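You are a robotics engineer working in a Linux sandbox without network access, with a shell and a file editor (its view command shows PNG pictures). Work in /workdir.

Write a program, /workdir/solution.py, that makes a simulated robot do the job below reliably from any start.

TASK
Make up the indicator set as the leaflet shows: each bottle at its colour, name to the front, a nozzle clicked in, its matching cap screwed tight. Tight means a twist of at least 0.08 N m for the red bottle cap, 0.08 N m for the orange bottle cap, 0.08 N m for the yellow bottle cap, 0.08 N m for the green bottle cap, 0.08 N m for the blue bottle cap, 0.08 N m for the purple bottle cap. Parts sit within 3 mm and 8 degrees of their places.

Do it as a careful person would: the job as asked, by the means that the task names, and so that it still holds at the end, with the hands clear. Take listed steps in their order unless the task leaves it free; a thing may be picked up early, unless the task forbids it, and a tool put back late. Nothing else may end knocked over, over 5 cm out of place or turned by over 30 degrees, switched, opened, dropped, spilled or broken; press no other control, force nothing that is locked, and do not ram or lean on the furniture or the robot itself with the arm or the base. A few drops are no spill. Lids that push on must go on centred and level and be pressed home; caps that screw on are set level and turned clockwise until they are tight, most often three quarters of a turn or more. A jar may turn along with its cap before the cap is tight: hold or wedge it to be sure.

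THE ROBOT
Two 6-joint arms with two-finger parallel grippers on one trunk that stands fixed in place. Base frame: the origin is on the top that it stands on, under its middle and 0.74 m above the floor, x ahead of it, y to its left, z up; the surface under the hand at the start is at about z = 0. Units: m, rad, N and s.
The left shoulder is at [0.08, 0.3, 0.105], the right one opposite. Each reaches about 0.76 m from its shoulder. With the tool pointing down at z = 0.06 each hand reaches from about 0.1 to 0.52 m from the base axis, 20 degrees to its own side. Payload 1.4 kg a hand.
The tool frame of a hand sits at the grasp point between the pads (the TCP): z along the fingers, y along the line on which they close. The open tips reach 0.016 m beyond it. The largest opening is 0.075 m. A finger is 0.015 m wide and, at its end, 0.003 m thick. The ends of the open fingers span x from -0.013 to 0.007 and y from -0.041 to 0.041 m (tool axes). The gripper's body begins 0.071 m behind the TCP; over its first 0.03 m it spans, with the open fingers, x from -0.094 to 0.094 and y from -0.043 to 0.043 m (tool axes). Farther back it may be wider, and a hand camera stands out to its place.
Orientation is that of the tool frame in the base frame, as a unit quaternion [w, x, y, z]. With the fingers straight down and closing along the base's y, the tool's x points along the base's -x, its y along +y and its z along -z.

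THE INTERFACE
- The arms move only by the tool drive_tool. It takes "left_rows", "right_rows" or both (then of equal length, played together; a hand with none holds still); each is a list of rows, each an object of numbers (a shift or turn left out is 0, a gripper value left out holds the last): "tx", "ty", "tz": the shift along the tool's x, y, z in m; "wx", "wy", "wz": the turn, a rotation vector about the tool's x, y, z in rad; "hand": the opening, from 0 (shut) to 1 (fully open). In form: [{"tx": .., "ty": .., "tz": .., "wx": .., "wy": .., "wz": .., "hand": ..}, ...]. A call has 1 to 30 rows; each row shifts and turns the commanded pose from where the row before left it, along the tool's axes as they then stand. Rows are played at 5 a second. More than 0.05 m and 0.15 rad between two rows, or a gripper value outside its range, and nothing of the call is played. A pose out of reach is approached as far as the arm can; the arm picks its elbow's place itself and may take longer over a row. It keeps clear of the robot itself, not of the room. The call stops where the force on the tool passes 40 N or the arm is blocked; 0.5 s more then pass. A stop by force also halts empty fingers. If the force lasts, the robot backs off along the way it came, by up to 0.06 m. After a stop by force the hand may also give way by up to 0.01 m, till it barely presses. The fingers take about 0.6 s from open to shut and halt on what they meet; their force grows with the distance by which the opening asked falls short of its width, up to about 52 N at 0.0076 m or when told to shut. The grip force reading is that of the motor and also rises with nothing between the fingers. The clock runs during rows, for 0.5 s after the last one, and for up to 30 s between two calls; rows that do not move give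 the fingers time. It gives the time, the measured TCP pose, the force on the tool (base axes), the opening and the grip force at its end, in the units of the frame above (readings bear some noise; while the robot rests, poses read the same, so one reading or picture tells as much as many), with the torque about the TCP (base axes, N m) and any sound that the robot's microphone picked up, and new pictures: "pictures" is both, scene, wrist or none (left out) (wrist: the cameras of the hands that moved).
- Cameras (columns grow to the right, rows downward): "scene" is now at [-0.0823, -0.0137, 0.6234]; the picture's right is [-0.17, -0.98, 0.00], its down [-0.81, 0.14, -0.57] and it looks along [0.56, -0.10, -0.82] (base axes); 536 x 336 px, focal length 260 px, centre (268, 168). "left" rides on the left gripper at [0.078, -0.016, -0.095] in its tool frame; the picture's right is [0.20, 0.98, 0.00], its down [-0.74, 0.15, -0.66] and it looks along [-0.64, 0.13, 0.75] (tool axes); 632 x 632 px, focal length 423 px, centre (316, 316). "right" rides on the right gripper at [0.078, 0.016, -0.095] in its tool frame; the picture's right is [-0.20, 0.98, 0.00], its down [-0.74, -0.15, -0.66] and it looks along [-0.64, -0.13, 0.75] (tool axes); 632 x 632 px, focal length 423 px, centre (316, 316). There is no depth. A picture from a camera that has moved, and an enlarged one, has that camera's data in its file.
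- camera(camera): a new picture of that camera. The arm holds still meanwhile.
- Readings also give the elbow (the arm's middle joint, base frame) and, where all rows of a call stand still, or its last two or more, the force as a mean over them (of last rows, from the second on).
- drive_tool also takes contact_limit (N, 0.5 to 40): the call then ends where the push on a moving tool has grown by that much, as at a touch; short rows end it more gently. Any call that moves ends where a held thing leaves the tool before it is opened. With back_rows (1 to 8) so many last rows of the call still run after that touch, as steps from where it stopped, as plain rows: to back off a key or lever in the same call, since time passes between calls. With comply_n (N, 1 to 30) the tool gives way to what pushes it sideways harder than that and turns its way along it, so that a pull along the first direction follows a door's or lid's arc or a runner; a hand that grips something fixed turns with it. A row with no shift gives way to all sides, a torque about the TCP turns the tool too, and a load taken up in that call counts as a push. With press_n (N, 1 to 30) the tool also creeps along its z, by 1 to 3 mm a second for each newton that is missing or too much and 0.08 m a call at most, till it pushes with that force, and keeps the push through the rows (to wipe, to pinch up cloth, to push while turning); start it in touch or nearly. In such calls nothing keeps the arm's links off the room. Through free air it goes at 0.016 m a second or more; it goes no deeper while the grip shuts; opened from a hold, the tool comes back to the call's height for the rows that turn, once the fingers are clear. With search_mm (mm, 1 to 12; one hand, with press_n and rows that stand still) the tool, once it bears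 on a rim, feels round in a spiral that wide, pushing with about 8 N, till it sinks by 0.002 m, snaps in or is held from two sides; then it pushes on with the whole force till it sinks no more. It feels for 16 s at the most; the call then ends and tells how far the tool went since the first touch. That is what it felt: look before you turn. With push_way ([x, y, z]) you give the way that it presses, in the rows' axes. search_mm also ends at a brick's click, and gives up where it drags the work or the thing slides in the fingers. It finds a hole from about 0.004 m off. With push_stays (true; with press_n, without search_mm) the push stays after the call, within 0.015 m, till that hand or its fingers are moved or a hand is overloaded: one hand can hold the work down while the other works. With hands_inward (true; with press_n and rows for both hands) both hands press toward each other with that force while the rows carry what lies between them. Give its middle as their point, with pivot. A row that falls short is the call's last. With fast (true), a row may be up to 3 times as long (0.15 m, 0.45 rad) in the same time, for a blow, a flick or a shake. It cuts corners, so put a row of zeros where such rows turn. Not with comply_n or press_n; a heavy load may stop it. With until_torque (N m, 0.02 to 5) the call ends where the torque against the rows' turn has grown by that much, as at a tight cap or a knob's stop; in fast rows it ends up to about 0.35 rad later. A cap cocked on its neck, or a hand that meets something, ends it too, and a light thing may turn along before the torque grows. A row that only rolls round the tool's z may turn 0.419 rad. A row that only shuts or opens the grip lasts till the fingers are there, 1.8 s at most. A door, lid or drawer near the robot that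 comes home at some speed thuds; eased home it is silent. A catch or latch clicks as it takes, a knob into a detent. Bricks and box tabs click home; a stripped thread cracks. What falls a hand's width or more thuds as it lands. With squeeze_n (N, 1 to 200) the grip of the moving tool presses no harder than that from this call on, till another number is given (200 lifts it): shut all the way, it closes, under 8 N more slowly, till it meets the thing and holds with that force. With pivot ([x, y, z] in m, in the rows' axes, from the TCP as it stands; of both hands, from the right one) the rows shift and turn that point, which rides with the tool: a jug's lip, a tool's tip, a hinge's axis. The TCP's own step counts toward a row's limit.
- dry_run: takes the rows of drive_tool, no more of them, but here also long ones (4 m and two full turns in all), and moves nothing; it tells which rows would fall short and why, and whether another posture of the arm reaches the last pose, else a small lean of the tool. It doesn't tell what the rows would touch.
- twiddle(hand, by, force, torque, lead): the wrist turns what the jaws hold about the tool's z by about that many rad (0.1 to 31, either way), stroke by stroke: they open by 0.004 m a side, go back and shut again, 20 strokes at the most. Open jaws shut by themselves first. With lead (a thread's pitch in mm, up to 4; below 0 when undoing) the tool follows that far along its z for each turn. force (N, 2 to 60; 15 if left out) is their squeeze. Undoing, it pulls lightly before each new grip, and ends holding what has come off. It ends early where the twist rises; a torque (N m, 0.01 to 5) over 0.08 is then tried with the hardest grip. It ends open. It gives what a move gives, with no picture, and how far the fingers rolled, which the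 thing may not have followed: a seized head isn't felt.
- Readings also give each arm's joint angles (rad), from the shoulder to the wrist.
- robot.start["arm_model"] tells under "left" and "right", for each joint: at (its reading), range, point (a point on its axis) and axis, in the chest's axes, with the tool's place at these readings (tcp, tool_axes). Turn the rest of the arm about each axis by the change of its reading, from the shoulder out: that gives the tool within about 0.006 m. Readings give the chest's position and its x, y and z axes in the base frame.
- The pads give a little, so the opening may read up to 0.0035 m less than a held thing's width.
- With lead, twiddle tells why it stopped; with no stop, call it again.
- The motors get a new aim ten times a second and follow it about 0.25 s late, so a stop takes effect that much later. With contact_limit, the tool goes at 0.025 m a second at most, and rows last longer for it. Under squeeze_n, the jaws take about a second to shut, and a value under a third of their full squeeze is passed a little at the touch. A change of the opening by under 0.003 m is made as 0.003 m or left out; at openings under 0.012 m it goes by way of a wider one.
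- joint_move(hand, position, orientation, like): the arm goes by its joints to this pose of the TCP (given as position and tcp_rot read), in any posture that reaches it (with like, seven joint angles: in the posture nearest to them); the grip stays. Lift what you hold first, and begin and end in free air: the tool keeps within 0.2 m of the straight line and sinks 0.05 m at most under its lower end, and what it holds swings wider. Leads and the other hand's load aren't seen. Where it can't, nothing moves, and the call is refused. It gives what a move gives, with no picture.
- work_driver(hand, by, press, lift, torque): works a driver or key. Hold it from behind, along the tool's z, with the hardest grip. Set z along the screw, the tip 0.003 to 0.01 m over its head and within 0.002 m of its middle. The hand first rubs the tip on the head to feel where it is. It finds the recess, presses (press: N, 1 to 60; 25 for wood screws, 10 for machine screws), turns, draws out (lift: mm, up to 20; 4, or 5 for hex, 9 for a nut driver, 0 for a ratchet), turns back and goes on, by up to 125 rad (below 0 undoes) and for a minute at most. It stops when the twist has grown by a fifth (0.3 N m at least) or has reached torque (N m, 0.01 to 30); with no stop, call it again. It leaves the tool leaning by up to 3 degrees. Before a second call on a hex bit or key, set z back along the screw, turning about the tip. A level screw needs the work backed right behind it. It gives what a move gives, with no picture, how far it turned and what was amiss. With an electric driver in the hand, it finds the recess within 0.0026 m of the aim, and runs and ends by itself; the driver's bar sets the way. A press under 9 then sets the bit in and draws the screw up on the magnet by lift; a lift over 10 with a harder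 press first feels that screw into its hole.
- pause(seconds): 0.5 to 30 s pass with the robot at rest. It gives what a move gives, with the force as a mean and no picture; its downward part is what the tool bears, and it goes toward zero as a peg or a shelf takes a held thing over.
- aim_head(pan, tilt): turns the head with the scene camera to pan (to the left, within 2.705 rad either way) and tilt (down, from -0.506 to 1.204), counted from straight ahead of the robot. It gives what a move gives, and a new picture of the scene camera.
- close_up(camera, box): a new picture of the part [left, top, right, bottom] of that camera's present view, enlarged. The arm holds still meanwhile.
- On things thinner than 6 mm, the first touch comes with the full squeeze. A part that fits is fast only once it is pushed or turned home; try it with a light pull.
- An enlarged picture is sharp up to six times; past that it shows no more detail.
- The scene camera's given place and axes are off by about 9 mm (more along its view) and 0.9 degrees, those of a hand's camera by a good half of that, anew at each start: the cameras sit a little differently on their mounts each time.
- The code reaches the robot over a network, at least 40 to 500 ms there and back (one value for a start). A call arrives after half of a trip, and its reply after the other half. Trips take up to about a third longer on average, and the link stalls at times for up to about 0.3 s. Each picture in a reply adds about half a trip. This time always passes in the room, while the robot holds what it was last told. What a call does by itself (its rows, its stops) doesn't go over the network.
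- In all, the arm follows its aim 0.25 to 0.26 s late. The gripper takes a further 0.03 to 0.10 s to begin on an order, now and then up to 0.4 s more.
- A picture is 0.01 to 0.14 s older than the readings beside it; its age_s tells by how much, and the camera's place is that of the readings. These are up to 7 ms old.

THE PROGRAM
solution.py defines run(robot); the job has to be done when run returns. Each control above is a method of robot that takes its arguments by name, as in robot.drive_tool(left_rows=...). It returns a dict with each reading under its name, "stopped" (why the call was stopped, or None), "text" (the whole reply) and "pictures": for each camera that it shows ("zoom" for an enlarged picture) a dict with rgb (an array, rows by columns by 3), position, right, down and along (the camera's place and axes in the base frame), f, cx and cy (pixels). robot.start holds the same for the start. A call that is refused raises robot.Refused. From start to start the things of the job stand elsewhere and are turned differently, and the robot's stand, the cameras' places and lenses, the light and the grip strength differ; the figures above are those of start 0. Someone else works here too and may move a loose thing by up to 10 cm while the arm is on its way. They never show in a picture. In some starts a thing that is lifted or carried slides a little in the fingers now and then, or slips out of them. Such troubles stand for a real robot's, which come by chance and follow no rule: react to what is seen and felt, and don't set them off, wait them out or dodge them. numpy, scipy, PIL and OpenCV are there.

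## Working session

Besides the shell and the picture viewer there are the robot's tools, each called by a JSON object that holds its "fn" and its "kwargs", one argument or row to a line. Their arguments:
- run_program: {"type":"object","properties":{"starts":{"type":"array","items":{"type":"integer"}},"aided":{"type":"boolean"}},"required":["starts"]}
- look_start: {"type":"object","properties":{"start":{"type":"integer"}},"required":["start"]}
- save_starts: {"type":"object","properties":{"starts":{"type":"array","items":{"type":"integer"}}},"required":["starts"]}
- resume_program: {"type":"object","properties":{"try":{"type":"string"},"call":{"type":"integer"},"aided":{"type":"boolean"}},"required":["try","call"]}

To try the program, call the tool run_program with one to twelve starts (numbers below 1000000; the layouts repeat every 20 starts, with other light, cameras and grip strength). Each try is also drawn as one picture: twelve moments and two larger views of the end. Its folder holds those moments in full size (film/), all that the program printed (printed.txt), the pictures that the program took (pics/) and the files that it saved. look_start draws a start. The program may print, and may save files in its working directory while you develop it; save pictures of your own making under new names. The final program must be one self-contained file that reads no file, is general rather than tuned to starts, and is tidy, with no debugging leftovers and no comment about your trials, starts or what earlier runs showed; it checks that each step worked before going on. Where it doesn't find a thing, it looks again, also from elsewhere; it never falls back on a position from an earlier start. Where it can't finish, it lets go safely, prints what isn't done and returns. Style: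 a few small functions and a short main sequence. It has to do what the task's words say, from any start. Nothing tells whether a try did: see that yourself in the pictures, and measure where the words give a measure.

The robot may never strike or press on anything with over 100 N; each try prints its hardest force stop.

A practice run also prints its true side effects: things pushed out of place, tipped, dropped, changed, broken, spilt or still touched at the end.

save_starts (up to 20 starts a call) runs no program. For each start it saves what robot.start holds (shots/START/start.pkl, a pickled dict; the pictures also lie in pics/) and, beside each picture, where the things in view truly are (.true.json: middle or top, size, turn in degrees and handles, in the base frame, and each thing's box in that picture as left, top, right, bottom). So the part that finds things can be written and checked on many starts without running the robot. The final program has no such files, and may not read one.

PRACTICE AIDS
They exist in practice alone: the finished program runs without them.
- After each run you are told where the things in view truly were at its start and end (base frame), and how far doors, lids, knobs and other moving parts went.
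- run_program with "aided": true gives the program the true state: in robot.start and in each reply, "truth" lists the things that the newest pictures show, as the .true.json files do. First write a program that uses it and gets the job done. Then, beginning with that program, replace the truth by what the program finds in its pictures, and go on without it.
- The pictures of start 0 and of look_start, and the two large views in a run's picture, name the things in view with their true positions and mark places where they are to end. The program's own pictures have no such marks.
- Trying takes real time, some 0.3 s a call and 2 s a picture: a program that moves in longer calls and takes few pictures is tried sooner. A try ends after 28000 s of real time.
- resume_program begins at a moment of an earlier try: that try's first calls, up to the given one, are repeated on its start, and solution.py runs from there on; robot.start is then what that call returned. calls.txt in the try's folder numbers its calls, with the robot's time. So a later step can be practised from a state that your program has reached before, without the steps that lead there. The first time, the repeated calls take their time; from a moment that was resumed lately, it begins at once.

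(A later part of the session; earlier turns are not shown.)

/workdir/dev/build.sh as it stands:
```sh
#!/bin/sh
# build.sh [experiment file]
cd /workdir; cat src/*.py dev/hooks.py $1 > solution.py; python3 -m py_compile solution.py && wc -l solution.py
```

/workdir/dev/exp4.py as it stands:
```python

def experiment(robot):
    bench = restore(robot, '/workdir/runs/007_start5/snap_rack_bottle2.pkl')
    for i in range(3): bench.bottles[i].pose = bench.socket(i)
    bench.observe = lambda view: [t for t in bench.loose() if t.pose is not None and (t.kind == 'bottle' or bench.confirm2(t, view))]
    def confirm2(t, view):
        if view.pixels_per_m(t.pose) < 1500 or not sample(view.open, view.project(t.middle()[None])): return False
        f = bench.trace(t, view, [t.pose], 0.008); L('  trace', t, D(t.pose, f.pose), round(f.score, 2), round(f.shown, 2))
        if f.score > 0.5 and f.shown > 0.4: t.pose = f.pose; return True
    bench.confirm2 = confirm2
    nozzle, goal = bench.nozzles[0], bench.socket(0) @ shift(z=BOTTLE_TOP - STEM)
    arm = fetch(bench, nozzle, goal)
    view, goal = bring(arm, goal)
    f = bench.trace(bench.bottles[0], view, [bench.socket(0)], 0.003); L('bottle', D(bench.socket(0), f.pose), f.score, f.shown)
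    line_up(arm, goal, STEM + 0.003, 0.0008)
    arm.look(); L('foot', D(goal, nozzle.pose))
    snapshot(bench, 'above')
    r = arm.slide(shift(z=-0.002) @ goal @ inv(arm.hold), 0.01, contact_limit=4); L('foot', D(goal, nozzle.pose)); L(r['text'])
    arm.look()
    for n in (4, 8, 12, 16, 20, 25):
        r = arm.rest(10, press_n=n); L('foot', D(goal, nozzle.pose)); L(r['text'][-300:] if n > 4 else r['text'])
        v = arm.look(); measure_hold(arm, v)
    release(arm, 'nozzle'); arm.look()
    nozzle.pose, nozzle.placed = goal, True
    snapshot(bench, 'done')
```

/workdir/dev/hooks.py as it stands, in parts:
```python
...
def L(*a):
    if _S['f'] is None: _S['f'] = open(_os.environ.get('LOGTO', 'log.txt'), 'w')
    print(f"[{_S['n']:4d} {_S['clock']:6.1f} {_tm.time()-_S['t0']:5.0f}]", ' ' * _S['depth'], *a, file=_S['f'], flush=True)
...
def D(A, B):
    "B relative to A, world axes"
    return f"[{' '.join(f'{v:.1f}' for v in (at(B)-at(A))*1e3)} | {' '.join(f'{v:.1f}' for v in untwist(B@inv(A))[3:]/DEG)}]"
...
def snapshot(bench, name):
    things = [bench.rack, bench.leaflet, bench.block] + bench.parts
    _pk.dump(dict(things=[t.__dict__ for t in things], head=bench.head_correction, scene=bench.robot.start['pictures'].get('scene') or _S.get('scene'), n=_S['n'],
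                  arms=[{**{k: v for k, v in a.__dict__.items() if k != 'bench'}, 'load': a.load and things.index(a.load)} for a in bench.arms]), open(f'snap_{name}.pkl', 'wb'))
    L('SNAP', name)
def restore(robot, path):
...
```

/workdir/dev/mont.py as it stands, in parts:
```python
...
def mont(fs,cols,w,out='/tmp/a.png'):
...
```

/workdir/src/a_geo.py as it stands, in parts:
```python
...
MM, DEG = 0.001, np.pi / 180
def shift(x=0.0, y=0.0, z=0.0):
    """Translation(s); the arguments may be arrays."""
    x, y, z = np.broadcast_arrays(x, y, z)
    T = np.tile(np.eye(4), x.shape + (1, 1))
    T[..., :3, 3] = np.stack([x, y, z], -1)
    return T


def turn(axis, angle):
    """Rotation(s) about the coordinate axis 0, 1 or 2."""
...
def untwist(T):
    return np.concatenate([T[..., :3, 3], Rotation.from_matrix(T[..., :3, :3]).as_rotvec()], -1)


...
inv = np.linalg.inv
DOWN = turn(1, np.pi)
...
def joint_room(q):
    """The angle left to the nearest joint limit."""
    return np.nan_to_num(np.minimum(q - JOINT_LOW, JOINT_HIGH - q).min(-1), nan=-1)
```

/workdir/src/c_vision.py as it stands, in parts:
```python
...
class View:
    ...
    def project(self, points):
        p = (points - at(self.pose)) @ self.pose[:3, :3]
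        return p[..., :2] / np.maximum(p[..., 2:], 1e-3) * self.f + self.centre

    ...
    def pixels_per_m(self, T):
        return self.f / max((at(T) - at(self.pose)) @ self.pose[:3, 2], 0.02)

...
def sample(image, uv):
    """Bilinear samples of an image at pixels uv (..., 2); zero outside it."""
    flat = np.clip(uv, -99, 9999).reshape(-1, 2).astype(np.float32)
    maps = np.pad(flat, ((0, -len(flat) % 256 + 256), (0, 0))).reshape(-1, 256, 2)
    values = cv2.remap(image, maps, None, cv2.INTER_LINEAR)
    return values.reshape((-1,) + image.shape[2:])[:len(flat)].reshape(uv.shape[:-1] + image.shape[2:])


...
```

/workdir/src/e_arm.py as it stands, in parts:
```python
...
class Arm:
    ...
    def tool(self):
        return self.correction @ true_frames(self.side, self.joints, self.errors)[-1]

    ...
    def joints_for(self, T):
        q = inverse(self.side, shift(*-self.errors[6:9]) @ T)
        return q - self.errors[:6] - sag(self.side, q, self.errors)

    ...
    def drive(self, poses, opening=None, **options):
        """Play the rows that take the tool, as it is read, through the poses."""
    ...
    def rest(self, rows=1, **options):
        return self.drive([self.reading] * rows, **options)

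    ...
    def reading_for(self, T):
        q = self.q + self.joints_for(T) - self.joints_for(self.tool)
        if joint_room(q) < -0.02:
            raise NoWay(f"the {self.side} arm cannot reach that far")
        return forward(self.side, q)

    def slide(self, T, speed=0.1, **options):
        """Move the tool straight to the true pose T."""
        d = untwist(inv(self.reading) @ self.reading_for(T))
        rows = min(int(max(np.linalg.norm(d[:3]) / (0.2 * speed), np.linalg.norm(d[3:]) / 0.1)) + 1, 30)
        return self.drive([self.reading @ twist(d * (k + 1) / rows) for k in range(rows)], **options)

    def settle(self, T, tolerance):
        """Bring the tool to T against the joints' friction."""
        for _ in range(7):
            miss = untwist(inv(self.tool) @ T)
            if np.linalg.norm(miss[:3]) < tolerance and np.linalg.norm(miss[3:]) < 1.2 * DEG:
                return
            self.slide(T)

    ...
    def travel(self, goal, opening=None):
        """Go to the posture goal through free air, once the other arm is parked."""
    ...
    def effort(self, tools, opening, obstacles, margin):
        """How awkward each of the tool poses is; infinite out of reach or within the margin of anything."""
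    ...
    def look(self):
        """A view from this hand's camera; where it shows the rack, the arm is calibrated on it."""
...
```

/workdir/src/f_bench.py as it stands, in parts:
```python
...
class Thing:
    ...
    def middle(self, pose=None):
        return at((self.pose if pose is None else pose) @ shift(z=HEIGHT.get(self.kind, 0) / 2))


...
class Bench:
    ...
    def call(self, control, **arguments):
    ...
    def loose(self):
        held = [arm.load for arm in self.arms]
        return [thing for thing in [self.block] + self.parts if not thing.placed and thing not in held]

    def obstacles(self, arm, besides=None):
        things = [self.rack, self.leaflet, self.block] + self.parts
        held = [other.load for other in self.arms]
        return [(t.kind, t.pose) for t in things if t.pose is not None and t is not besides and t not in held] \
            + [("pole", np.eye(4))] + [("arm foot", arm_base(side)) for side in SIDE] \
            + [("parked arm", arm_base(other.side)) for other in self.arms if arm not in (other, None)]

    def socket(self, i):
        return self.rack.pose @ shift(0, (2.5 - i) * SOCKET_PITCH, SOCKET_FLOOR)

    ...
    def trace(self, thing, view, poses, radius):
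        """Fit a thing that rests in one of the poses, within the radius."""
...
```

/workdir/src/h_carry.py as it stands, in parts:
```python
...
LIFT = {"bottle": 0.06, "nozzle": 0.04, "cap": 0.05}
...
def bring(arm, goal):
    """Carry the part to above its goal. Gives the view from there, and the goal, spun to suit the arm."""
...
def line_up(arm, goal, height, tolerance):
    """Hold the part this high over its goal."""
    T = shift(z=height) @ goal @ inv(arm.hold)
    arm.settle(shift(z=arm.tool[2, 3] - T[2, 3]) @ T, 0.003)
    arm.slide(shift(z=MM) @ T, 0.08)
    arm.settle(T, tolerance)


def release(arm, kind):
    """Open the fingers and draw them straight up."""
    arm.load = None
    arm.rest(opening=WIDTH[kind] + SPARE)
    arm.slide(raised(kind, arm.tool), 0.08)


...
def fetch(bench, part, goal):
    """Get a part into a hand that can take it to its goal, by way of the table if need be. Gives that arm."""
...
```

View /tmp/a.png

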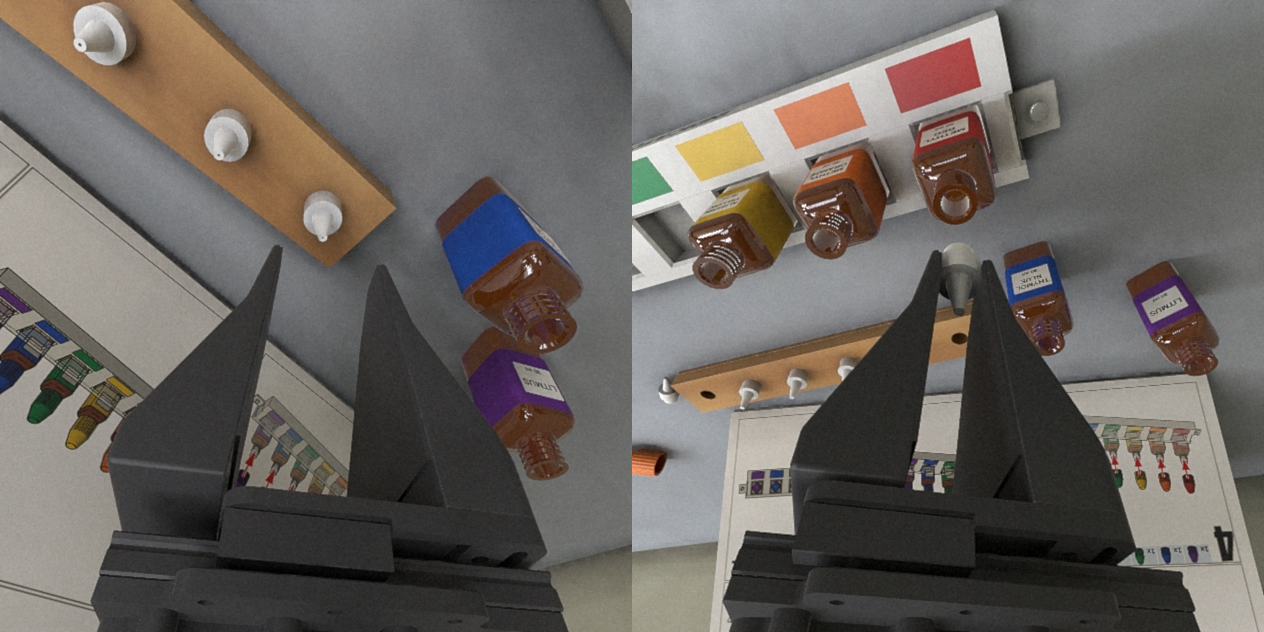

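```bash
cd /workdir && sed -i 's/^def experiment(robot):/measure_hold = lambda arm, v: None\ndef experiment(robot):/' dev/exp4.py && sh dev/build.sh dev/exp4.py
```

```text
1419 solution.py
```

{"fn": "resume_program", "kwargs": {
  "try": "007_start5",
  "call": 154
}}

```text
start 5: the program ran to its end; ended at 323 s after 35 calls; force stops 1, the hardest at 40 N; side effects: none; picture: runs/009_start5/film.png
truly, at the start (base frame, m): red dropper bottle middle [0.453, 0.331, 0.038], turned -72.0 degrees; orange dropper bottle middle [0.194, 0.173, 0.038], turned -63.0 degrees; yellow dropper bottle middle [0.303, 0.449, 0.038], turned -76.0 degrees; green dropper bottle middle [0.216, 0.347, 0.038], turned -49.0 degrees; blue dropper bottle middle [0.376, 0.157, 0.038], turned -85.0 degrees; purple dropper bottle middle [0.418, 0.236, 0.038], turned -66.0 degrees; red bottle cap middle [0.27, -0.391, 0.02], turned -61.0 degrees; orange bottle cap middle [0.496, -0.278, 0.013], turned -120.0 degrees; yellow bottle cap middle [0.205, -0.29, 0.02], turned -110.0 degrees; green bottle cap middle [0.4, -0.37, 0.02], turned -82.0 degrees; blue bottle cap middle [0.252, -0.332, 0.02], turned -69.0 degrees; dropper nozzle middle [0.41, -0.168, 0.007], turned -123.0 degrees; purple bottle cap middle [0.353, -0.251, 0.013], turned 97.0 degrees; nozzle block middle [0.417, -0.017, 0.008], turned -89.0 degrees; leaflet middle [0.584, 0.053, 0.133], turned -99.0 degrees; blue test lead middle [0.25, -0.684, 0.003]
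truly, at the end (base frame, m): red dropper bottle middle [0.28, 0.133, 0.043], turned -90.0 degrees; orange dropper bottle middle [0.28, 0.075, 0.043], turned -90.0 degrees; yellow dropper bottle middle [0.28, 0.017, 0.043], turned -90.0 degrees; green dropper bottle middle [0.216, 0.347, 0.038], turned -49.0 degrees; blue dropper bottle middle [0.376, 0.157, 0.038], turned -85.0 degrees; purple dropper bottle middle [0.418, 0.236, 0.038], turned -66.0 degrees; dropper nozzle middle [0.28, 0.133, 0.088], turned -150.0 degrees; red bottle cap middle [0.27, -0.391, 0.02], turned -61.0 degrees; dropper nozzle middle [0.416, 0.051, 0.024], turned -89.0 degrees; orange bottle cap middle [0.496, -0.278, 0.013], turned -120.0 degrees; yellow bottle cap middle [0.205, -0.29, 0.02], turned -110.0 degrees; green bottle cap middle [0.4, -0.37, 0.02], turned -82.0 degrees; dropper nozzle middle [0.418, -0.084, 0.024], turned -89.0 degrees; blue bottle cap middle [0.252, -0.332, 0.02], turned -69.0 degrees; dropper nozzle middle [0.41, -0.168, 0.007], turned -123.0 degrees; purple bottle cap middle [0.353, -0.251, 0.013], turned 97.0 degrees
calls 189 clock 322.9 real 100 cpu 4
```

```bash
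cd /workdir && cut -c1-900 runs/009_start5/log.txt | sed -n 10,80p
```

```text
[ 164  279.4    17]  bring
[ 165  281.8    21]   travel left 1 [-37.  11.  90.  80.  -2.  -8.] [2.6 -2.4 2.2 | -0.4 -0.5 0.6] cpu 0.0
[ 166  282.9    23]   calib left 17 jump [0.4 -0.1 0.2 | 0.0 -0.1 0.1] resid [0.4 -0.1 0.2 | 0.0 -0.1 0.1] sd [0.6  0.53 0.65 0.24 0.31 0.08]
[ 166  282.9    24]  bottle [0.6 -0.1 0.0 | 0.0 0.0 1.2] 0.6017094017094018 1.0
[ 166  282.9    24]  line_up
[ 167  284.4    26]   settle 1 [2.6 -1.6 0.0 | -0.3 -0.4 0.7] -> [-0.1 0.6 0.6 | 0.0 0.2 -0.2]
[ 171  288.8    31]   settle 3 [-1.4 1.1 1.2 | 0.2 0.1 -0.2] -> [0.6 -0.4 0.0 | -0.1 -0.1 -0.1]
[ 172  289.8    34]  calib left 18 jump [-0.5 0.2 0.2 | 0.0 0.0 -0.1] resid [-0.1 0.1 0.4 | 0.1 -0.0 0.0] sd [0.45 0.39 0.59 0.24 0.32 0.09]
[ 172  289.8    34]  foot [0.1 -0.3 11.2 | -0.1 -0.1 -0.1]
[ 172  289.8    34]  SNAP above
[ 173  292.0    37]  call drive_tool left {'contact_limit': 4} tool (271.5,128.0,108.3 h149 l179.7) w13.6 F [-0.6, 0.1, 1.2] g 34.0 stop: stopped in row 5 (left hand): the force on the tool changed by as much as was asked; the commanded pose now lies on the row's line, as far along as the tool got {'stopped in row 5 (left hand)': "the force on the tool changed by as much as was asked; the commanded pose now lies on the row's line, as far along as the tool got"}
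[ 173  292.0    37]  foot [-0.3 -0.3 9.5 | -0.2 -0.1 -0.1]
[ 173  292.0    37]  clock: 292.0
left_position: [0.2823, 0.1339, 0.1069]
left_tcp_rot: [0.007, 0.249, 0.968, 0.014]
left_ft_force: [-0.6, 0.1, 1.2]
left_ft_torque: [0.03, 0.03, -0.01]
left_gripper_width: 0.0136
left_grip_force: 34.0
left_joint angles: [0.639, 0.185, 0.0, 1.693, 1.26, 1.6, 0.134]
left_elbow: [0.1149, 0.259, 0.3651]
right_position: [0.2979, -0.3016, 0.2022]
right_tcp_rot: [0.103, 0.0, 0.995, 0.003]
right_ft_force: [-0.7, 0.4, -0.2]
right_ft_torque: [0.0, 0.01, 0.03]
right_gripper_width: 0.075
right_grip_force: 0.0
right_joint angles: [-0.01, -0.105, 0.0, 1.599, 1.442, 1.562, -0.01]
right_elbow: [0.0519, -0.3002, 0.3679]
left joints allow a turn about the tool's z of: [2.269, -1.92]
chest position: [0.0, 0.0, 0.1053]
chest axes: [[1.0, 0.0, 0.0], [0.0, 1.0, 0.0], [0.0, 0.0, 1.0]]
head pan, tilt: [0.075, 0.925]
stopped in row 5 (left hand): the force on the tool changed by as much as was asked; the commanded pose now lies on the row's line, as far along as the tool got
[ 174  293.0    40]  calib left 19 jump [0.3 -0.2 0.0 | -0.0 -0.0 0.1] resid [0.2 -0.1 0.4 | 0.0 -0.1 0.2] sd [0.44 0.39 0.57 0.24 0.32 0.09]
[ 175  296.4    45]  call drive_tool left {'press_n': 4} tool (271.8,127.8,108.1 h150 l179.5) w13.6 F [0.2, -0.4, 3.0] g 33.8 stop: None {}
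[ 175  296.4    45]  foot [0.1 -0.5 9.3 | -0.3 -0.4 0.4]
[ 175  296.4    45]  clock: 296.4
left_position: [0.2824, 0.1339, 0.1066]
left_tcp_rot: [0.009, 0.246, 0.969, 0.014]
left_ft_force: [0.2, -0.4, 3.0]
left_mean force: [0.3, -0.17, 4.32]
left_ft_torque: [-0.04, -0.02, -0.02]
left_gripper_width: 0.0136
left_grip_force: 33.8
left_joint angles: [0.639, 0.182, 0.0, 1.698, 1.255, 1.602, 0.141]
left_elbow: [0.1139, 0.2601, 0.365]
right_position: [0.2979, -0.3016, 0.2022]
right_tcp_rot: [0.103, 0.0, 0.995, 0.003]
right_ft_force: [-0.8, -0.1, 0.3]
right_mean force: [-0.03, 0.08, 0.0]
right_ft_torque: [-0.02, -0.01, -0.02]
right_gripper_width: 0.075
right_grip_force: 0.0
right_joint angles: [-0.01, -0.105, 0.0, 1.599, 1.442, 1.562, -0.01]
right_elbow: [0.0519, -0.3002, 0.3679]
left joints allow a turn about the tool's z of: [2.269, -1.92]
chest position: [0.0, 0.0, 0.1053]
chest axes: [[1.0, 0.0, 0.0], [0.0, 1.0, 0.0], [0.0, 0.0, 1.0]]
head pan, tilt: [0.075, 0.925]
[ 176  297.4    48]  calib left 20 jump [-0.3 0.2 0.2 | 0.0 0.0 0.0] resid [-0.1 0.1 0.6 | 0.0 -0.1 0.2] sd [0.44 0.39 0.58 0.24 0.32 0.09]
[ 177  300.7    53]  call drive_tool left {'press_n': 8} tool (271.3,128.1,107.4 h150 l179.1) w13.6 F [0.7, 0.0, 8.1] g 33.6 stop: None {}
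[ 177  300.7    53]  foot [-0.3 -0.3 8.6 | -0.6 -0.6 0.4]
[ 177  300.7    53]  oint angles: [-0.01, -0.105, 0.0, 1.599, 1.442, 1.562, -0.01]
right_elbow: [0.0519, -0.3002, 0.3679]
left joints allow a turn about the tool's z of: [2.269, -1.92]
chest position: [0.0, 0.0, 0.1053]
chest axes: [[1.0, 0.0, 0.0001], [0.0, 1.0, 0.0], [-0.0001, 0.0, 1.0]]
head pan, tilt: [0.075, 0.925]
[ 178  301.7    56]  calib left 21 jump [0.2 0.1 0.1 | 0.0 -0.0 0.0] resid [0.0 0.1 0.7 | 0.1 -0.1 0.2] sd [0.43 0.38 0.58 0.24 0.32 0.09]
[ 179  304.9    63]  call drive_tool left {'press_n': 12} tool (271.3,128.3,105.6 h150 l178.7) w13.6 F [0.1, -1.7, 12.9] g 33.5 stop: None {}
```

```bash
cd /workdir && grep -E "^\[ *1(79|8)" runs/009_start5/log.txt | grep -v "oint ang" | cut -c1-420; cat > /tmp/s.py <<'E'
exec(open('/workdir/dev/lib.py').read())
fs=sorted(glob.glob('/workdir/runs/009_start5/pics/*left.png'),key=lambda f:int(f.split('/')[-1].split('_')[0]))[-9:]
print(fs)
mont([cv2.resize(np.array(Image.open(f).convert('RGB'))[170:370,230:430],None,fx=2,fy=2,interpolation=cv2.INTER_CUBIC) for f in fs],3)
E
cat dev/mont.py; python3 /tmp/s.py
```

```text
[ 179  304.9    63]  call drive_tool left {'press_n': 12} tool (271.3,128.3,105.6 h150 l178.7) w13.6 F [0.1, -1.7, 12.9] g 33.5 stop: None {}
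[ 179  304.9    63]  foot [-0.1 -0.2 6.8 | -0.9 -0.9 0.5]
[ 179  304.9    63]  gles: [-0.01, -0.105, 0.0, 1.599, 1.442, 1.562, -0.01]
[ 180  306.0    65]  calib left 22 jump [0.1 -0.0 0.2 | 0.0 -0.0 -0.1] resid [0.1 0.1 0.9 | 0.1 -0.1 0.0] sd [0.42 0.38 0.57 0.24 0.32 0.09]
[ 181  309.2    72]  call drive_tool left {'press_n': 16} tool (271.4,128.4,101.6 h150 l178.7) w13.6 F [1.5, -1.0, 15.4] g 33.7 stop: None {'heard': 'snap'}
[ 181  309.2    72]  foot [-0.0 -0.1 2.8 | -0.8 -1.0 0.4]
[ 181  309.2    72]  , -0.105, 0.0, 1.599, 1.442, 1.562, -0.01]
[ 182  310.3    75]  calib left 23 jump [-0.1 0.0 0.1 | -0.0 -0.0 0.0] resid [-0.0 0.1 1.0 | 0.1 -0.1 0.1] sd [0.41 0.36 0.56 0.24 0.32 0.09]
[ 183  313.5    80]  call drive_tool left {'press_n': 20} tool (270.9,128.7,101.4 h150 l178.1) w13.6 F [1.0, -0.9, 20.7] g 33.9 stop: None {}
[ 183  313.5    80]  foot [-0.2 -0.0 2.6 | -1.2 -1.4 0.4]
[ 183  313.5    80]  gles: [-0.01, -0.105, 0.0, 1.599, 1.442, 1.562, -0.01]
[ 184  314.6    84]  calib left 24 jump [-0.1 -0.1 0.3 | -0.0 0.0 -0.0] resid [-0.2 -0.0 1.2 | 0.1 -0.1 0.1] sd [0.4  0.36 0.56 0.24 0.32 0.09]
[ 185  317.9    91]  call drive_tool left {'press_n': 25} tool (270.4,128.7,101.0 h150 l177.2) w13.6 F [-0.1, -0.6, 24.8] g 33.7 stop: None {}
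[ 185  317.9    91]  foot [-0.4 -0.3 2.2 | -1.9 -2.1 0.5]
[ 185  317.9    91]  gles: [-0.01, -0.105, 0.0, 1.599, 1.442, 1.562, -0.01]
[ 186  318.9    94]  calib left 25 jump [0.4 0.2 0.6 | -0.1 -0.0 0.0] resid [0.1 0.2 1.7 | -0.0 -0.1 0.1] sd [0.4  0.35 0.56 0.24 0.32 0.09]
[ 186  318.9    94]  release
[ 187  320.5    97]   call drive_tool left {} tool (270.3,129.5,84.3 h150 l178.2) w30.7 F [0.3, -0.2, 3.9] g 1.2 stop: stopped in row 1 (left hand): the force on the tool passed its limit at 40 N (the readings are from after the stop); the commanded pose is now the measured one {'stops so far': '1, the hardest at 40 N', 'stopped in row 1 (left hand)': 'the force on the tool passed its limit at 40 N (the readings are 
[ 189  322.9   100]  calib left 26 jump [-0.1 -0.1 -1.4 | 0.2 -0.0 0.0] resid [-0.0 0.0 0.4 | 0.1 -0.1 0.1] sd [0.49 0.43 0.62 0.24 0.31 0.09]
[ 189  322.9   100]  SNAP done
[ 189  322.9   100]  END
import sys
from PIL import Image, ImageDraw
def mont(fs,cols,w,out='/tmp/a.png'):
    ims=[Image.open(f).convert('RGB') if isinstance(f,str) else Image.fromarray(f) for f in fs]
    ims=[i.resize((w,round(i.height*w/i.width)),Image.LANCZOS) for i in ims]
    rows=[ims[i:i+cols] for i in range(0,len(ims),cols)]
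    W=Image.new('RGB',(cols*w,sum(max(i.height for i in r) for r in rows))); y=0;k=0
    for r in rows:
        for j,i in enumerate(r):
            W.paste(i,(j*w,y)); f=fs[k]; k+=1
            ImageDraw.Draw(W).text((j*w+3,y+2),f.split('/')[-1][:-4] if isinstance(f,str) else str(k-1),fill=(255,255,0))
        y+=max(i.height for i in r)
    W.save(out)
if __name__=='__main__': mont(sys.argv[3:],int(sys.argv[1]),int(sys.argv[2]))
['/workdir/runs/009_start5/pics/207_left.png', '/workdir/runs/009_start5/pics/209_left.png', '/workdir/runs/009_start5/pics/212_left.png', '/workdir/runs/009_start5/pics/214_left.png', '/workdir/runs/009_start5/pics/216_left.png', '/workdir/runs/009_start5/pics/218_left.png', '/workdir/runs/009_start5/pics/221_left.png', '/workdir/runs/009_start5/pics/223_left.png', '/workdir/runs/009_start5/pics/226_left.png']Traceback (most recent call last):
  File "/tmp/s.py", line 4, in <module>
    mont([cv2.resize(np.array(Image.open(f).convert('RGB'))[170:370,230:430],None,fx=2,fy=2,interpolation=cv2.INTER_CUBIC) for f in fs],3)
    ~~~~^^^^^^^^^^^^^^^^^^^^^^^^^^^^^^^^^^^^^^^^^^^^^^^^^^^^^^^^^^^^^^^^^^^^^^^^^^^^^^^^^^^^^^^^^^^^^^^^^^^^^^^^^^^^^^^^^^^^^^^^^^^^^^^^^^
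TypeError: mont() missing 1 required positional argument: 'w'
```

```bash
cd /workdir && cat > /tmp/s.py <<'E'
exec(open('/workdir/dev/lib.py').read())
st,rs=pickle.load(open('/workdir/runs/009_start5/replies.pkl','rb'))
for n,c,a,r in rs[16:]: print(n,a,r['left_position'],r['left_ft_force'],r.get('left_mean force'),r['left_ft_torque'],r['left_gripper_width'],r['left_grip_force'])
print(rs[-3][3]['text'][-500:])
fs=sorted(glob.glob('/workdir/runs/009_start5/pics/*left.png'),key=lambda f:int(f.split('/')[-1].split('_')[0]))[-9:]
mont([np.array(Image.open(f).convert('RGB'))[150:350,230:430] for f in fs],3,400)
E
python3 /tmp/s.py
```

```text
171 {} [0.2827, 0.1339, 0.1086] [0.5, -0.3, 0.3] None [0.0, 0.0, -0.02] 0.0136 33.6
172 {'pictures': 'wrist'} [0.2827, 0.1339, 0.1086] [0.2, -0.4, 1.0] [0.26, -0.52, 1.36] [-0.02, 0.0, 0.01] 0.0136 33.7
173 {'contact_limit': 4} [0.2823, 0.1339, 0.1069] [-0.6, 0.1, 1.2] None [0.03, 0.03, -0.01] 0.0136 34.0
174 {'pictures': 'wrist'} [0.2822, 0.1338, 0.1074] [-0.3, 0.0, -0.4] [-0.74, 0.21, 0.16] [-0.02, -0.01, 0.0] 0.0136 33.6
175 {'press_n': 4} [0.2824, 0.1339, 0.1066] [0.2, -0.4, 3.0] [0.3, -0.17, 4.32] [-0.04, -0.02, -0.02] 0.0136 33.8
176 {'pictures': 'wrist'} [0.2825, 0.1339, 0.1066] [-0.3, -0.3, 4.4] [0.35, -0.19, 4.23] [-0.01, 0.0, 0.04] 0.0136 34.0
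177 {'press_n': 8} [0.2822, 0.134, 0.1057] [0.7, 0.0, 8.1] [0.62, -0.57, 7.59] [0.0, 0.02, 0.01] 0.0136 33.6
178 {'pictures': 'wrist'} [0.2822, 0.134, 0.1057] [1.2, -0.8, 8.6] [0.82, -0.82, 8.28] [0.0, 0.02, -0.02] 0.0136 33.7
179 {'press_n': 12} [0.2821, 0.1341, 0.1037] [0.1, -1.7, 12.9] [0.41, -0.86, 10.99] [-0.03, 0.0, 0.01] 0.0136 33.5
180 {'pictures': 'wrist'} [0.282, 0.1341, 0.1037] [0.8, -1.0, 11.6] [0.55, -0.72, 12.15] [-0.02, -0.01, 0.0] 0.0136 34.1
181 {'press_n': 16} [0.2821, 0.1342, 0.0995] [1.5, -1.0, 15.4] [0.7, -0.8, 14.64] [0.01, 0.01, 0.0] 0.0136 33.7
182 {'pictures': 'wrist'} [0.2821, 0.1342, 0.0995] [0.4, -0.8, 15.3] [0.73, -0.86, 15.19] [0.0, 0.07, 0.03] 0.0136 33.8
183 {'press_n': 20} [0.2818, 0.1344, 0.0991] [1.0, -0.9, 20.7] [0.92, -0.72, 19.21] [0.06, 0.05, 0.01] 0.0136 33.9
184 {'pictures': 'wrist'} [0.2818, 0.1344, 0.0991] [0.7, -1.5, 20.2] [0.9, -0.87, 19.72] [0.01, 0.06, 0.0] 0.0136 33.6
185 {'press_n': 25} [0.2815, 0.1345, 0.0984] [-0.1, -0.6, 24.8] [0.32, -0.26, 23.33] [0.03, 0.03, 0.02] 0.0136 33.7
186 {'pictures': 'wrist'} [0.2815, 0.1344, 0.0984] [-1.0, -0.7, 23.9] [-0.21, -0.24, 23.81] [0.0, 0.05, 0.02] 0.0136 32.7
187 {} [0.2809, 0.1352, 0.0811] [0.3, -0.2, 3.9] [0.4, -0.07, 21.08] [-0.02, 0.02, 0.0] 0.0307 1.2
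188 {} [0.2807, 0.1361, 0.1168] [-1.0, 1.4, -0.6] None [-0.02, -0.01, 0.0] 0.0307 0.0
189 {'pictures': 'wrist'} [0.2806, 0.1351, 0.1175] [-0.5, 0.4, -0.3] [-0.16, 0.13, -0.36] [-0.02, -0.02, -0.04] 0.0307 0.1
.1
right_joint angles: [-0.01, -0.105, 0.0, 1.599, 1.442, 1.562, -0.01]
right_elbow: [0.0519, -0.3002, 0.3679]
left joints allow a turn about the tool's z of: [2.269, -1.92]
chest position: [0.0, 0.0, 0.1053]
chest axes: [[1.0, 0.0, 0.0], [0.0, 1.0, 0.0], [0.0, 0.0, 1.0]]
head pan, tilt: [0.075, 0.925]
stops so far: 1, the hardest at 40 N
stopped in row 1 (left hand): the force on the tool passed its limit at 40 N (the readings are from after the stop); the commanded pose is now the measured one
```

View /tmp/a.png

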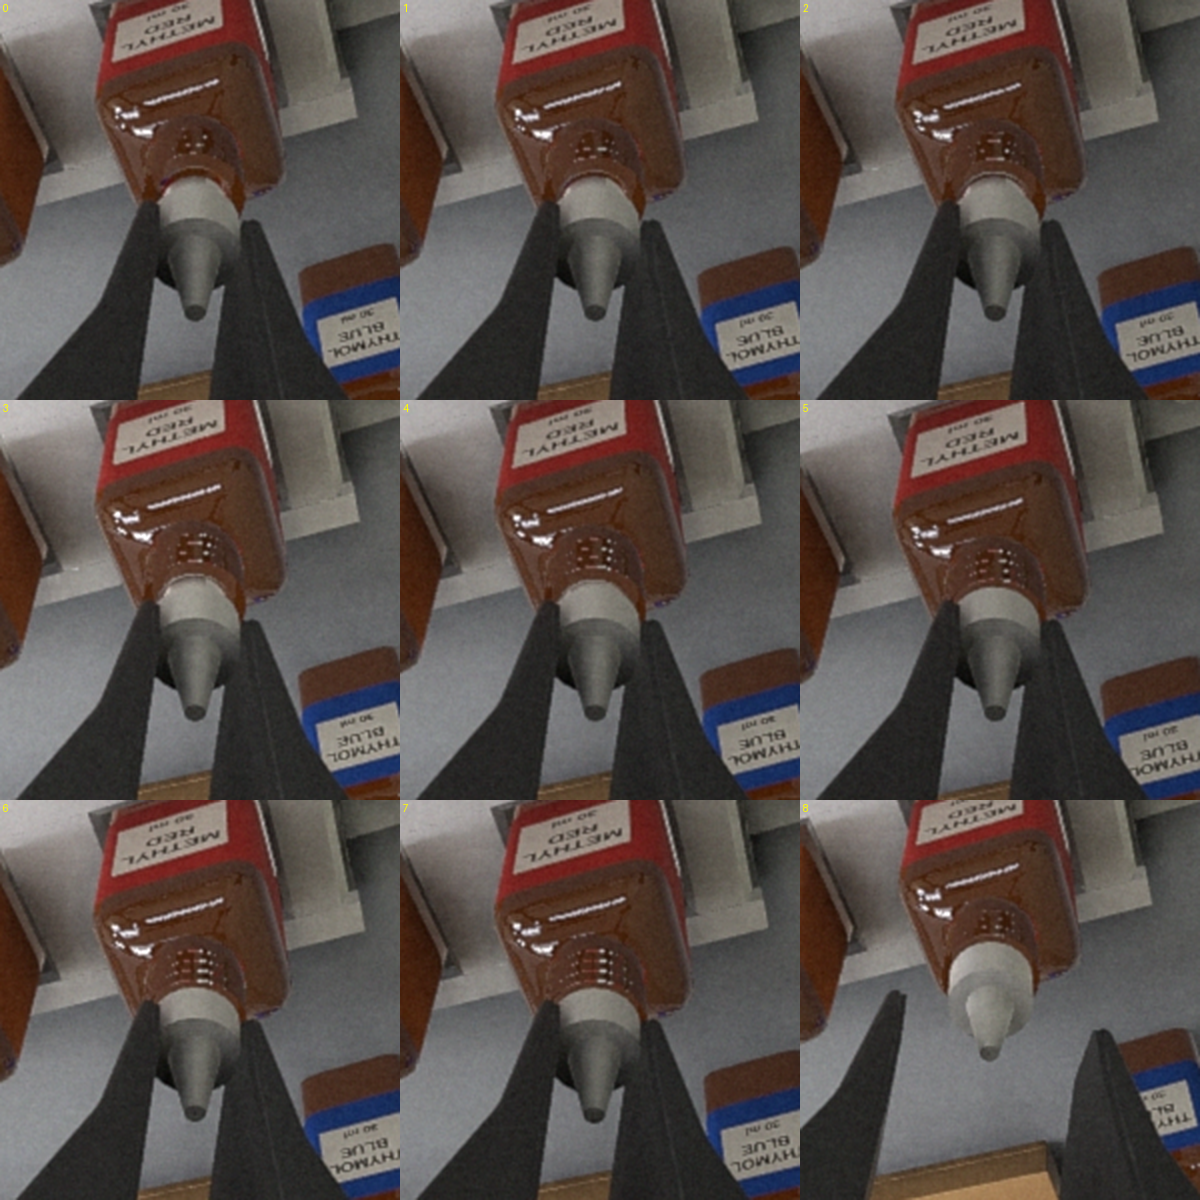

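```bash
cd /workdir && cat > dev/exp_common.py <<'E'

measure_hold = lambda arm, v: None
def simple(bench):
    def confirm2(t, view):
        if view.pixels_per_m(t.pose) < 1500 or not sample(view.open, view.project(t.middle()[None])): return False
        f = bench.trace(t, view, [t.pose], 0.008); L('  trace', t, D(t.pose, f.pose), round(f.score, 2), round(f.shown, 2))
        if f.score > 0.5 and f.shown > 0.4: t.pose = f.pose; return True
    bench.observe = lambda view: [t for t in bench.loose() if t.pose is not None and (t.kind == 'bottle' or confirm2(t, view))]
    for t in bench.parts:
        if t.pose is None: t.given_up = True
def tail(r): return r['text'].split('head pan')[-1].split('\n', 1)[-1].replace('\n', ' | ')
def TR(r, *names): L('truth', [{k: v for k, v in t.items() if k != 'box'} for t in r.get('truth', []) if any(n in t['name'] for n in names)])
E
cat > /tmp/e.py <<'E'
def experiment(robot):
    bench = restore(robot, '/workdir/runs/009_start5/snap_done.pkl'); simple(bench)
    cap, goal = bench.caps[0], bench.socket(0) @ shift(z=0.066)
    bench.nozzles[0].pose = None; bench.nozzles[0].given_up = True
    LIFT['cap'] = 0.06
    arm = fetch(bench, cap, goal)
    view, goal = bring(arm, goal)
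    line_up(arm, goal, 0.036, 0.001)
    arm.look(); L('foot', D(goal, cap.pose))
    line_up(arm, goal, 0.014, 0.001)
    arm.look(); L('foot', D(goal, cap.pose))
    r = arm.slide(shift(z=-0.008) @ goal @ inv(arm.hold), 0.01, contact_limit=4); L('foot', D(goal, cap.pose), tail(r))
    r = arm.rest(8, press_n=3, pictures='wrist'); L('foot', D(goal, cap.pose), tail(r)); TR(r, 'red')
    snapshot(bench, 'on')
    for k, (by, torque) in enumerate([(3, 0.05), (3, 0.05), (6, 0.05), (6, 0.12), (6, 0.2)]):
        r = bench.call('twiddle', hand=arm.side, by=by, force=15, torque=torque, lead=2.5); L('foot', D(goal, cap.pose), r[arm.side + '_ft_torque'], tail(r))
        r = arm.rest(pictures='wrist'); TR(r, 'red')
    release(arm, 'cap'); r = arm.rest(pictures='both'); TR(r, 'red')
    snapshot(bench, 'done')
E
cat dev/exp_common.py /tmp/e.py > dev/exp5.py; sh dev/build.sh dev/exp5.py
```

```text
1424 solution.py
```

{"fn": "resume_program", "kwargs": {
  "try": "009_start5",
  "call": 189,
  "aided": true
}}

```text
start 5: the program ran to its end; ended at 533 s after 35 calls; force stops 0; side effects: none; picture: runs/010_start5/film.png
truly, at the start (base frame, m): red dropper bottle middle [0.453, 0.331, 0.038], turned -72.0 degrees; orange dropper bottle middle [0.194, 0.173, 0.038], turned -63.0 degrees; yellow dropper bottle middle [0.303, 0.449, 0.038], turned -76.0 degrees; green dropper bottle middle [0.216, 0.347, 0.038], turned -49.0 degrees; blue dropper bottle middle [0.376, 0.157, 0.038], turned -85.0 degrees; purple dropper bottle middle [0.418, 0.236, 0.038], turned -66.0 degrees; red bottle cap middle [0.27, -0.391, 0.02], turned -61.0 degrees; orange bottle cap middle [0.496, -0.278, 0.013], turned -120.0 degrees; yellow bottle cap middle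 [0.205, -0.29, 0.02], turned -110.0 degrees; green bottle cap middle [0.4, -0.37, 0.02], turned -82.0 degrees; blue bottle cap middle [0.252, -0.332, 0.02], turned -69.0 degrees; dropper nozzle middle [0.41, -0.168, 0.007], turned -123.0 degrees; purple bottle cap middle [0.353, -0.251, 0.013], turned 97.0 degrees; nozzle block middle [0.417, -0.017, 0.008], turned -89.0 degrees; leaflet middle [0.584, 0.053, 0.133], turned -99.0 degrees; blue test lead middle [0.25, -0.684, 0.003]
truly, at the end (base frame, m): red dropper bottle middle [0.28, 0.133, 0.043], turned -90.0 degrees; orange dropper bottle middle [0.28, 0.075, 0.043], turned -91.0 degrees; yellow dropper bottle middle [0.28, 0.017, 0.043], turned -90.0 degrees; green dropper bottle middle [0.216, 0.347, 0.038], turned -49.0 degrees; blue dropper bottle middle [0.376, 0.157, 0.038], turned -85.0 degrees; purple dropper bottle middle [0.418, 0.236, 0.038], turned -66.0 degrees; dropper nozzle middle [0.281, 0.134, 0.09], turned -150.0 degrees; red bottle cap middle [0.28, 0.133, 0.089], turned 107.0 degrees; dropper nozzle middle [0.416, 0.051, 0.024], turned -89.0 degrees; orange bottle cap middle [0.496, -0.278, 0.013], turned -120.0 degrees; dropper nozzle middle [0.417, 0.006, 0.024], turned -89.0 degrees; green bottle cap middle [0.4, -0.37, 0.02], turned -82.0 degrees; dropper nozzle middle [0.418, -0.084, 0.024], turned -89.0 degrees; blue bottle cap middle [0.252, -0.332, 0.02], turned -69.0 degrees; dropper nozzle middle [0.41, -0.168, 0.007], turned -123.0 degrees; nozzle block middle [0.417, -0.017, 0.008], turned -89.0 degrees
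calls 224 clock 532.3 real 361 cpu 1
```

```bash
cd /workdir && cut -c1-700 runs/010_start5/log.txt
```

```text
[ 189    0.0    82]  plan red cap (256.5,-395.3,0.0 h1 l0.0) [0. 0. 0. 0.] right cost 2.04 (253.8,-393.8,21.5 h151 l160.0) spot None cpu 0.0
[ 189    0.0    82]  pick red cap
[ 190  325.8    84]   travel left 1 [ 0. -6. 92. 83.  0.  0.] [3.4 -2.3 -2.1 | 0.8 0.7 0.1] cpu 0.0
[ 191  327.4    86]   travel right 2 [-24. -21. 131.  47.   0.  -0.] [1.8 0.2 1.1 | 0.1 0.2 0.5] cpu 0.0
[ 192  328.5    88]     trace red cap [-0.1 0.5 0.0 | 0.0 0.0 0.2] 1.0 1.0
[ 192  328.5    88]     trace green cap [-0.8 0.7 0.0 | 0.0 0.0 -0.1] 1.0 0.89
[ 192  328.5    88]   settle 0 [1.8 -0.0 0.9 | 0.0 0.2 0.4] -> [1.8 -0.0 0.9 | 0.0 0.2 0.4]
[ 196  333.6    93]   settle 3 [0.2 0.5 1.5 | -0.0 -0.3 0.1] -> [-0.3 -0.4 -0.1 | 0.1 0.0 -0.1]
[ 197  335.5    94]   call drive_tool right {'squeeze_n': 25} tool (253.1,-394.1,21.4 h152 l160.0) w24.2 F [0.2, 0.4, -0.6] g 21.4 stop: None {}
[ 198  337.5    97]  bring
[ 200  343.2   105]   travel right 2 [64. 46. 33. 79.  0. -1.] [-5.5 -0.7 4.4 | 0.4 0.1 0.6] cpu 0.0
[ 201  344.2   108]  line_up
[ 203  346.5   110]   settle 2 [-5.4 -0.1 0.0 | 0.5 0.1 0.7] -> [0.1 0.3 -0.1 | -0.3 0.2 -0.2]
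[ 205  348.8   113]   settle 1 [0.4 -0.3 -1.8 | -0.4 0.0 -0.0] -> [0.5 0.3 -0.6 | -0.0 -0.1 -0.0]
[ 206  349.8   116]  foot [0.6 0.2 35.3 | -0.2 -0.0 -0.1]
[ 206  349.8   116]  line_up
[ 206  349.8   116]   settle 0 [0.6 0.3 0.0 | -0.2 -0.0 -0.1] -> [0.6 0.3 0.0 | -0.2 -0.0 -0.1]
[ 208  352.4   121]   settle 1 [0.4 0.2 2.4 | 0.3 -0.2 -0.0] -> [0.2 -0.5 -0.3 | 0.2 -0.2 -0.0]
[ 209  353.4   124]  foot [0.3 -0.4 13.7 | 0.2 -0.2 -0.0]
[ 210  356.2   129]  call drive_tool right {'contact_limit': 4} tool (270.1,124.9,95.7 h-121 l159.8) w24.2 F [1.2, 1.6, 0.1] g 21.6 stop: stopped in row 9 (right hand): the force on the tool changed by as much as was asked; the commanded pose now lies on the row's line, as far along as the tool got {'stopped in row 9 (right hand)': "the force on the tool changed by as much as was asked; the commanded pose now lies on the row's line, as far along as the tool got"}
[ 210  356.2   129]  foot [-0.2 -0.5 3.3 | 0.2 -0.0 -0.1] stopped in row 9 (right hand): the force on the tool changed by as much as was asked; the commanded pose now lies on the row's line, as far along as the tool got
[ 211  358.7   134]  call drive_tool right {'press_n': 3, 'pictures': 'wrist'} tool (270.4,125.2,94.6 h-121 l159.9) w24.2 F [-0.1, -0.2, 3.4] g 21.4 stop: None {}
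[ 211  358.7   134]  foot [0.2 -0.3 2.2 | 0.1 -0.1 -0.1] , tilt: [0.075, 0.925]
[ 211  358.7   134]  truth [{'name': 'red dropper bottle', 'centre': [0.28, 0.133, 0.043], 'size': [0.032, 0.032, 0.076], 'yaw': -90.0, 'tilt': 0, 'foot_top_z': [0.005, 0.081]}, {'name': 'red bottle cap', 'centre': [0.28, 0.133, 0.095], 'size': [0.025, 0.025, 0.04], 'yaw': 27.0, 'tilt': 0, 'foot_top_z': [0.074, 0.115]}]
[ 211  358.7   134]  SNAP on
[ 212  371.0   150]  call twiddle right {'hand': 'right', 'by': 3, 'force': 15, 'torque': 0.05, 'lead': 2.5} tool (271.1,123.8,96.5 h-131 l159.8) w38.4 F [0.4, 0.7, 0.9] g 0.1 stop: the twist at the wrist rose to the torque asked for {'fingers rolled': 0.105, 'strokes': 2}
[ 212  371.0   150]  foot [0.4 -1.3 4.1 | 1.6 2.3 -9.4] [0.01, 0.0, -0.01] fingers rolled: 0.105 | strokes: 2 | stopped: the twist at the wrist rose to the torque asked for
[ 213  372.0   153]  truth [{'name': 'red dropper bottle', 'centre': [0.28, 0.133, 0.043], 'size': [0.032, 0.032, 0.076], 'yaw': -89.0, 'tilt': 0, 'foot_top_z': [0.005, 0.081]}, {'name': 'red bottle cap', 'centre': [0.28, 0.133, 0.094], 'size': [0.025, 0.025, 0.04], 'yaw': 15.0, 'tilt': 0, 'foot_top_z': [0.074, 0.114]}]
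[ 214  385.2   172]  call twiddle right {'hand': 'right', 'by': 3, 'force': 15, 'torque': 0.05, 'lead': 2.5} tool (272.4,121.6,96.4 h-141 l160.4) w38.1 F [0.1, -0.4, -0.4] g 0.1 stop: the twist at the wrist rose to the torque asked for {'fingers rolled': 0.017, 'strokes': 2}
[ 214  385.2   172]  foot [1.3 -3.3 4.0 | 2.6 4.9 -18.1] [0.01, 0.02, -0.05] fingers rolled: 0.017 | strokes: 2 | stopped: the twist at the wrist rose to the torque asked for
[ 215  386.2   175]  truth [{'name': 'red dropper bottle', 'centre': [0.28, 0.133, 0.043], 'size': [0.032, 0.032, 0.076], 'yaw': -90.0, 'tilt': 0, 'foot_top_z': [0.005, 0.081]}, {'name': 'red bottle cap', 'centre': [0.28, 0.133, 0.094], 'size': [0.025, 0.025, 0.04], 'yaw': 4.0, 'tilt': 0, 'foot_top_z': [0.074, 0.115]}]
[ 216  399.4   197]  call twiddle right {'hand': 'right', 'by': 6, 'force': 15, 'torque': 0.05, 'lead': 2.5} tool (272.9,118.3,99.1 h-157 l161.0) w38.4 F [-0.4, -1.0, -0.1] g 0.0 stop: the twist at the wrist rose to the torque asked for {'fingers rolled': 0.105, 'strokes': 2}
[ 216  399.4   197]  foot [1.5 -6.1 6.7 | 4.4 8.1 -33.4] [0.01, 0.01, -0.02] fingers rolled: 0.105 | strokes: 2 | stopped: the twist at the wrist rose to the torque asked for
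[ 217  400.4   200]  truth [{'name': 'red dropper bottle', 'centre': [0.281, 0.13, 0.045], 'size': [0.032, 0.032, 0.076], 'yaw': -90.0, 'tilt': 7, 'foot_top_z': [0.005, 0.085]}, {'name': 'red bottle cap', 'centre': [0.283, 0.124, 0.096], 'size': [0.025, 0.025, 0.04], 'yaw': -13.0, 'tilt': 7, 'foot_top_z': [0.074, 0.118]}]
[ 218  470.4   283]  call twiddle right {'hand': 'right', 'by': 6, 'force': 15, 'torque': 0.12, 'lead': 2.5} tool (270.1,116.1,93.6 h-170 l161.3) w75.0 F [0.0, 1.0, 0.9] g 0.1 stop: the twist at the wrist rose to the torque asked for {'fingers rolled': 4.398, 'strokes': 4}
[ 218  470.4   283]  foot [-1.6 -7.7 1.4 | 6.3 11.0 -45.5] [-0.04, 0.02, 0.01] fingers rolled: 4.398 | strokes: 4 | stopped: the twist at the wrist rose to the torque asked for
[ 219  471.4   286]  truth [{'name': 'red dropper bottle', 'centre': [0.281, 0.129, 0.047], 'size': [0.032, 0.032, 0.076], 'yaw': -90.0, 'tilt': 8, 'foot_top_z': [0.007, 0.087]}, {'name': 'red bottle cap', 'centre': [0.281, 0.122, 0.095], 'size': [0.025, 0.025, 0.04], 'yaw': 87.0, 'tilt': 8, 'foot_top_z': [0.073, 0.117]}]
[ 220  525.4   352]  call twiddle right {'hand': 'right', 'by': 6, 'force': 15, 'torque': 0.2, 'lead': 2.5} tool (263.0,120.0,98.2 h-150 l162.2) w75.0 F [0.0, -2.1, -0.2] g 0.0 stop: None {'fingers rolled': 6.004, 'strokes': 3}
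[ 220  525.4   352]  foot [-8.2 -5.3 5.7 | 1.7 6.1 -27.3] [0.02, -0.01, 0.02] fingers rolled: 6.004 | strokes: 3
[ 221  526.4   355]  truth [{'name': 'red dropper bottle', 'centre': [0.28, 0.133, 0.043], 'size': [0.032, 0.032, 0.076], 'yaw': -90.0, 'tilt': 0, 'foot_top_z': [0.005, 0.081]}, {'name': 'red bottle cap', 'centre': [0.28, 0.133, 0.089], 'size': [0.025, 0.025, 0.04], 'yaw': 107.0, 'tilt': 0, 'foot_top_z': [0.069, 0.109]}]
[ 221  526.4   355]  release
[ 224  532.3   361]  truth [{'name': 'red dropper bottle', 'centre': [0.28, 0.133, 0.043], 'size': [0.032, 0.032, 0.076], 'yaw': -90.0, 'tilt': 0, 'foot_top_z': [0.005, 0.081]}, {'name': 'red bottle cap', 'centre': [0.28, 0.133, 0.089], 'size': [0.025, 0.025, 0.04], 'yaw': 107.0, 'tilt': 0, 'foot_top_z': [0.069, 0.109]}]
[ 224  532.3   361]  SNAP done
[ 224  532.3   361]  END
```

```bash
cd /workdir && cat > /tmp/e.py <<'E'
def experiment(robot):
    bench = restore(robot, '/workdir/runs/010_start5/snap_on.pkl'); simple(bench)
    cap = bench.caps[0]; arm = bench.arms[1]
    release(arm, 'cap')
    C = bench.socket(0) @ shift(z=0.0695); cap.pose = C; cap.placed = True
    arm = bench.arms[0]; s = arm.side
    grip = shift(z=0.015) @ DOWN @ shift(0.001, 0, -0.009)
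    angles = np.arange(0, 360, 5) * DEG
    tools = C @ turn(2, angles) @ grip
    q = arm.joints_for(tools); cost = arm.effort(tools, 0.041, bench.obstacles(arm, cap), 0.003)
    L('range', [(round(a / DEG), round(qq[5] / DEG), round(joint_room(qq) / DEG), round(c, 1)) for a, qq, c in zip(angles, q, cost) if np.isfinite(c)][::3])
    ok = np.isfinite(cost) & (joint_room(q) > 0.1)
    a0 = angles[ok][q[ok, 5].argmin()]; span = (ok.sum() - 1) * 5 * DEG
    L('a0', a0 / DEG, 'span', span / DEG)
    pose = lambda a, dz=0: shift(z=dz) @ C @ turn(2, a0 - a) @ grip
    def arc(a, b, za, zb, step=0.14, **k):
        n = int(abs(b - a) / step) + 1
        base = arm.reading_for(pose(a, za)); 
        return arm.drive([arm.reading_for(pose(x, z)) for x, z in zip(np.linspace(a, b, n + 1)[1:], np.linspace(za, zb, n + 1)[1:])], **k)
    def tr(r):
        t = {t['name']: t for t in r.get('truth', [])}; c, b = t.get('red bottle cap'), t.get('red dropper bottle')
        return f"cap {c and (c['centre'], c['yaw'], c['tilt'])} bottle {b and (b['centre'], b['yaw'], b['tilt'])}"
    arm.travel(arm.joints_for(pose(0, 0.05)), 0.041); arm.look()
    arm.settle(pose(0, 0.05), 0.002); arm.slide(pose(0, 0.001), 0.08); arm.settle(pose(0), 0.001)
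    snapshot(bench, 'round')
    z = 0
    for stroke in range(4):
        r = arm.rest(opening=0, squeeze_n=15); r = arm.rest(3, press_n=2, pictures='wrist'); L('gripped', D(pose(0, z), arm.tool), tr(r))
        parts = np.linspace(0, span, 5)
        for a, b in zip(parts, parts[1:]):
            z0 = arm.tool[2, 3] - pose(0)[2, 3]; z = z0 - 0.003 * (b - a) / 2 / np.pi
            r = arc(a, b, z0, z, until_torque=0.15, pictures='wrist')
            L('turned to', round(b / DEG), D(pose(b, 0), arm.tool), r[s + '_ft_force'], r[s + '_ft_torque'], tr(r), r.get('heard'))
            if r['stopped']: break
        if r['stopped'] and stroke > 1: snapshot(bench, 'tight'); break
        now = -untwist(inv(C @ turn(2, a0 - b)) @ arm.tool @ inv(grip))[5] + b
        arm.rest(opening=0.041); arm.settle(pose(now, z), 0.002)
        r = arc(now, 0, z, z); L('back', D(pose(0, z), arm.tool)); arm.settle(pose(0, z), 0.001)
E
cat dev/exp_common.py /tmp/e.py > dev/exp6.py; sh dev/build.sh dev/exp6.py
```

```text
1443 solution.py
```

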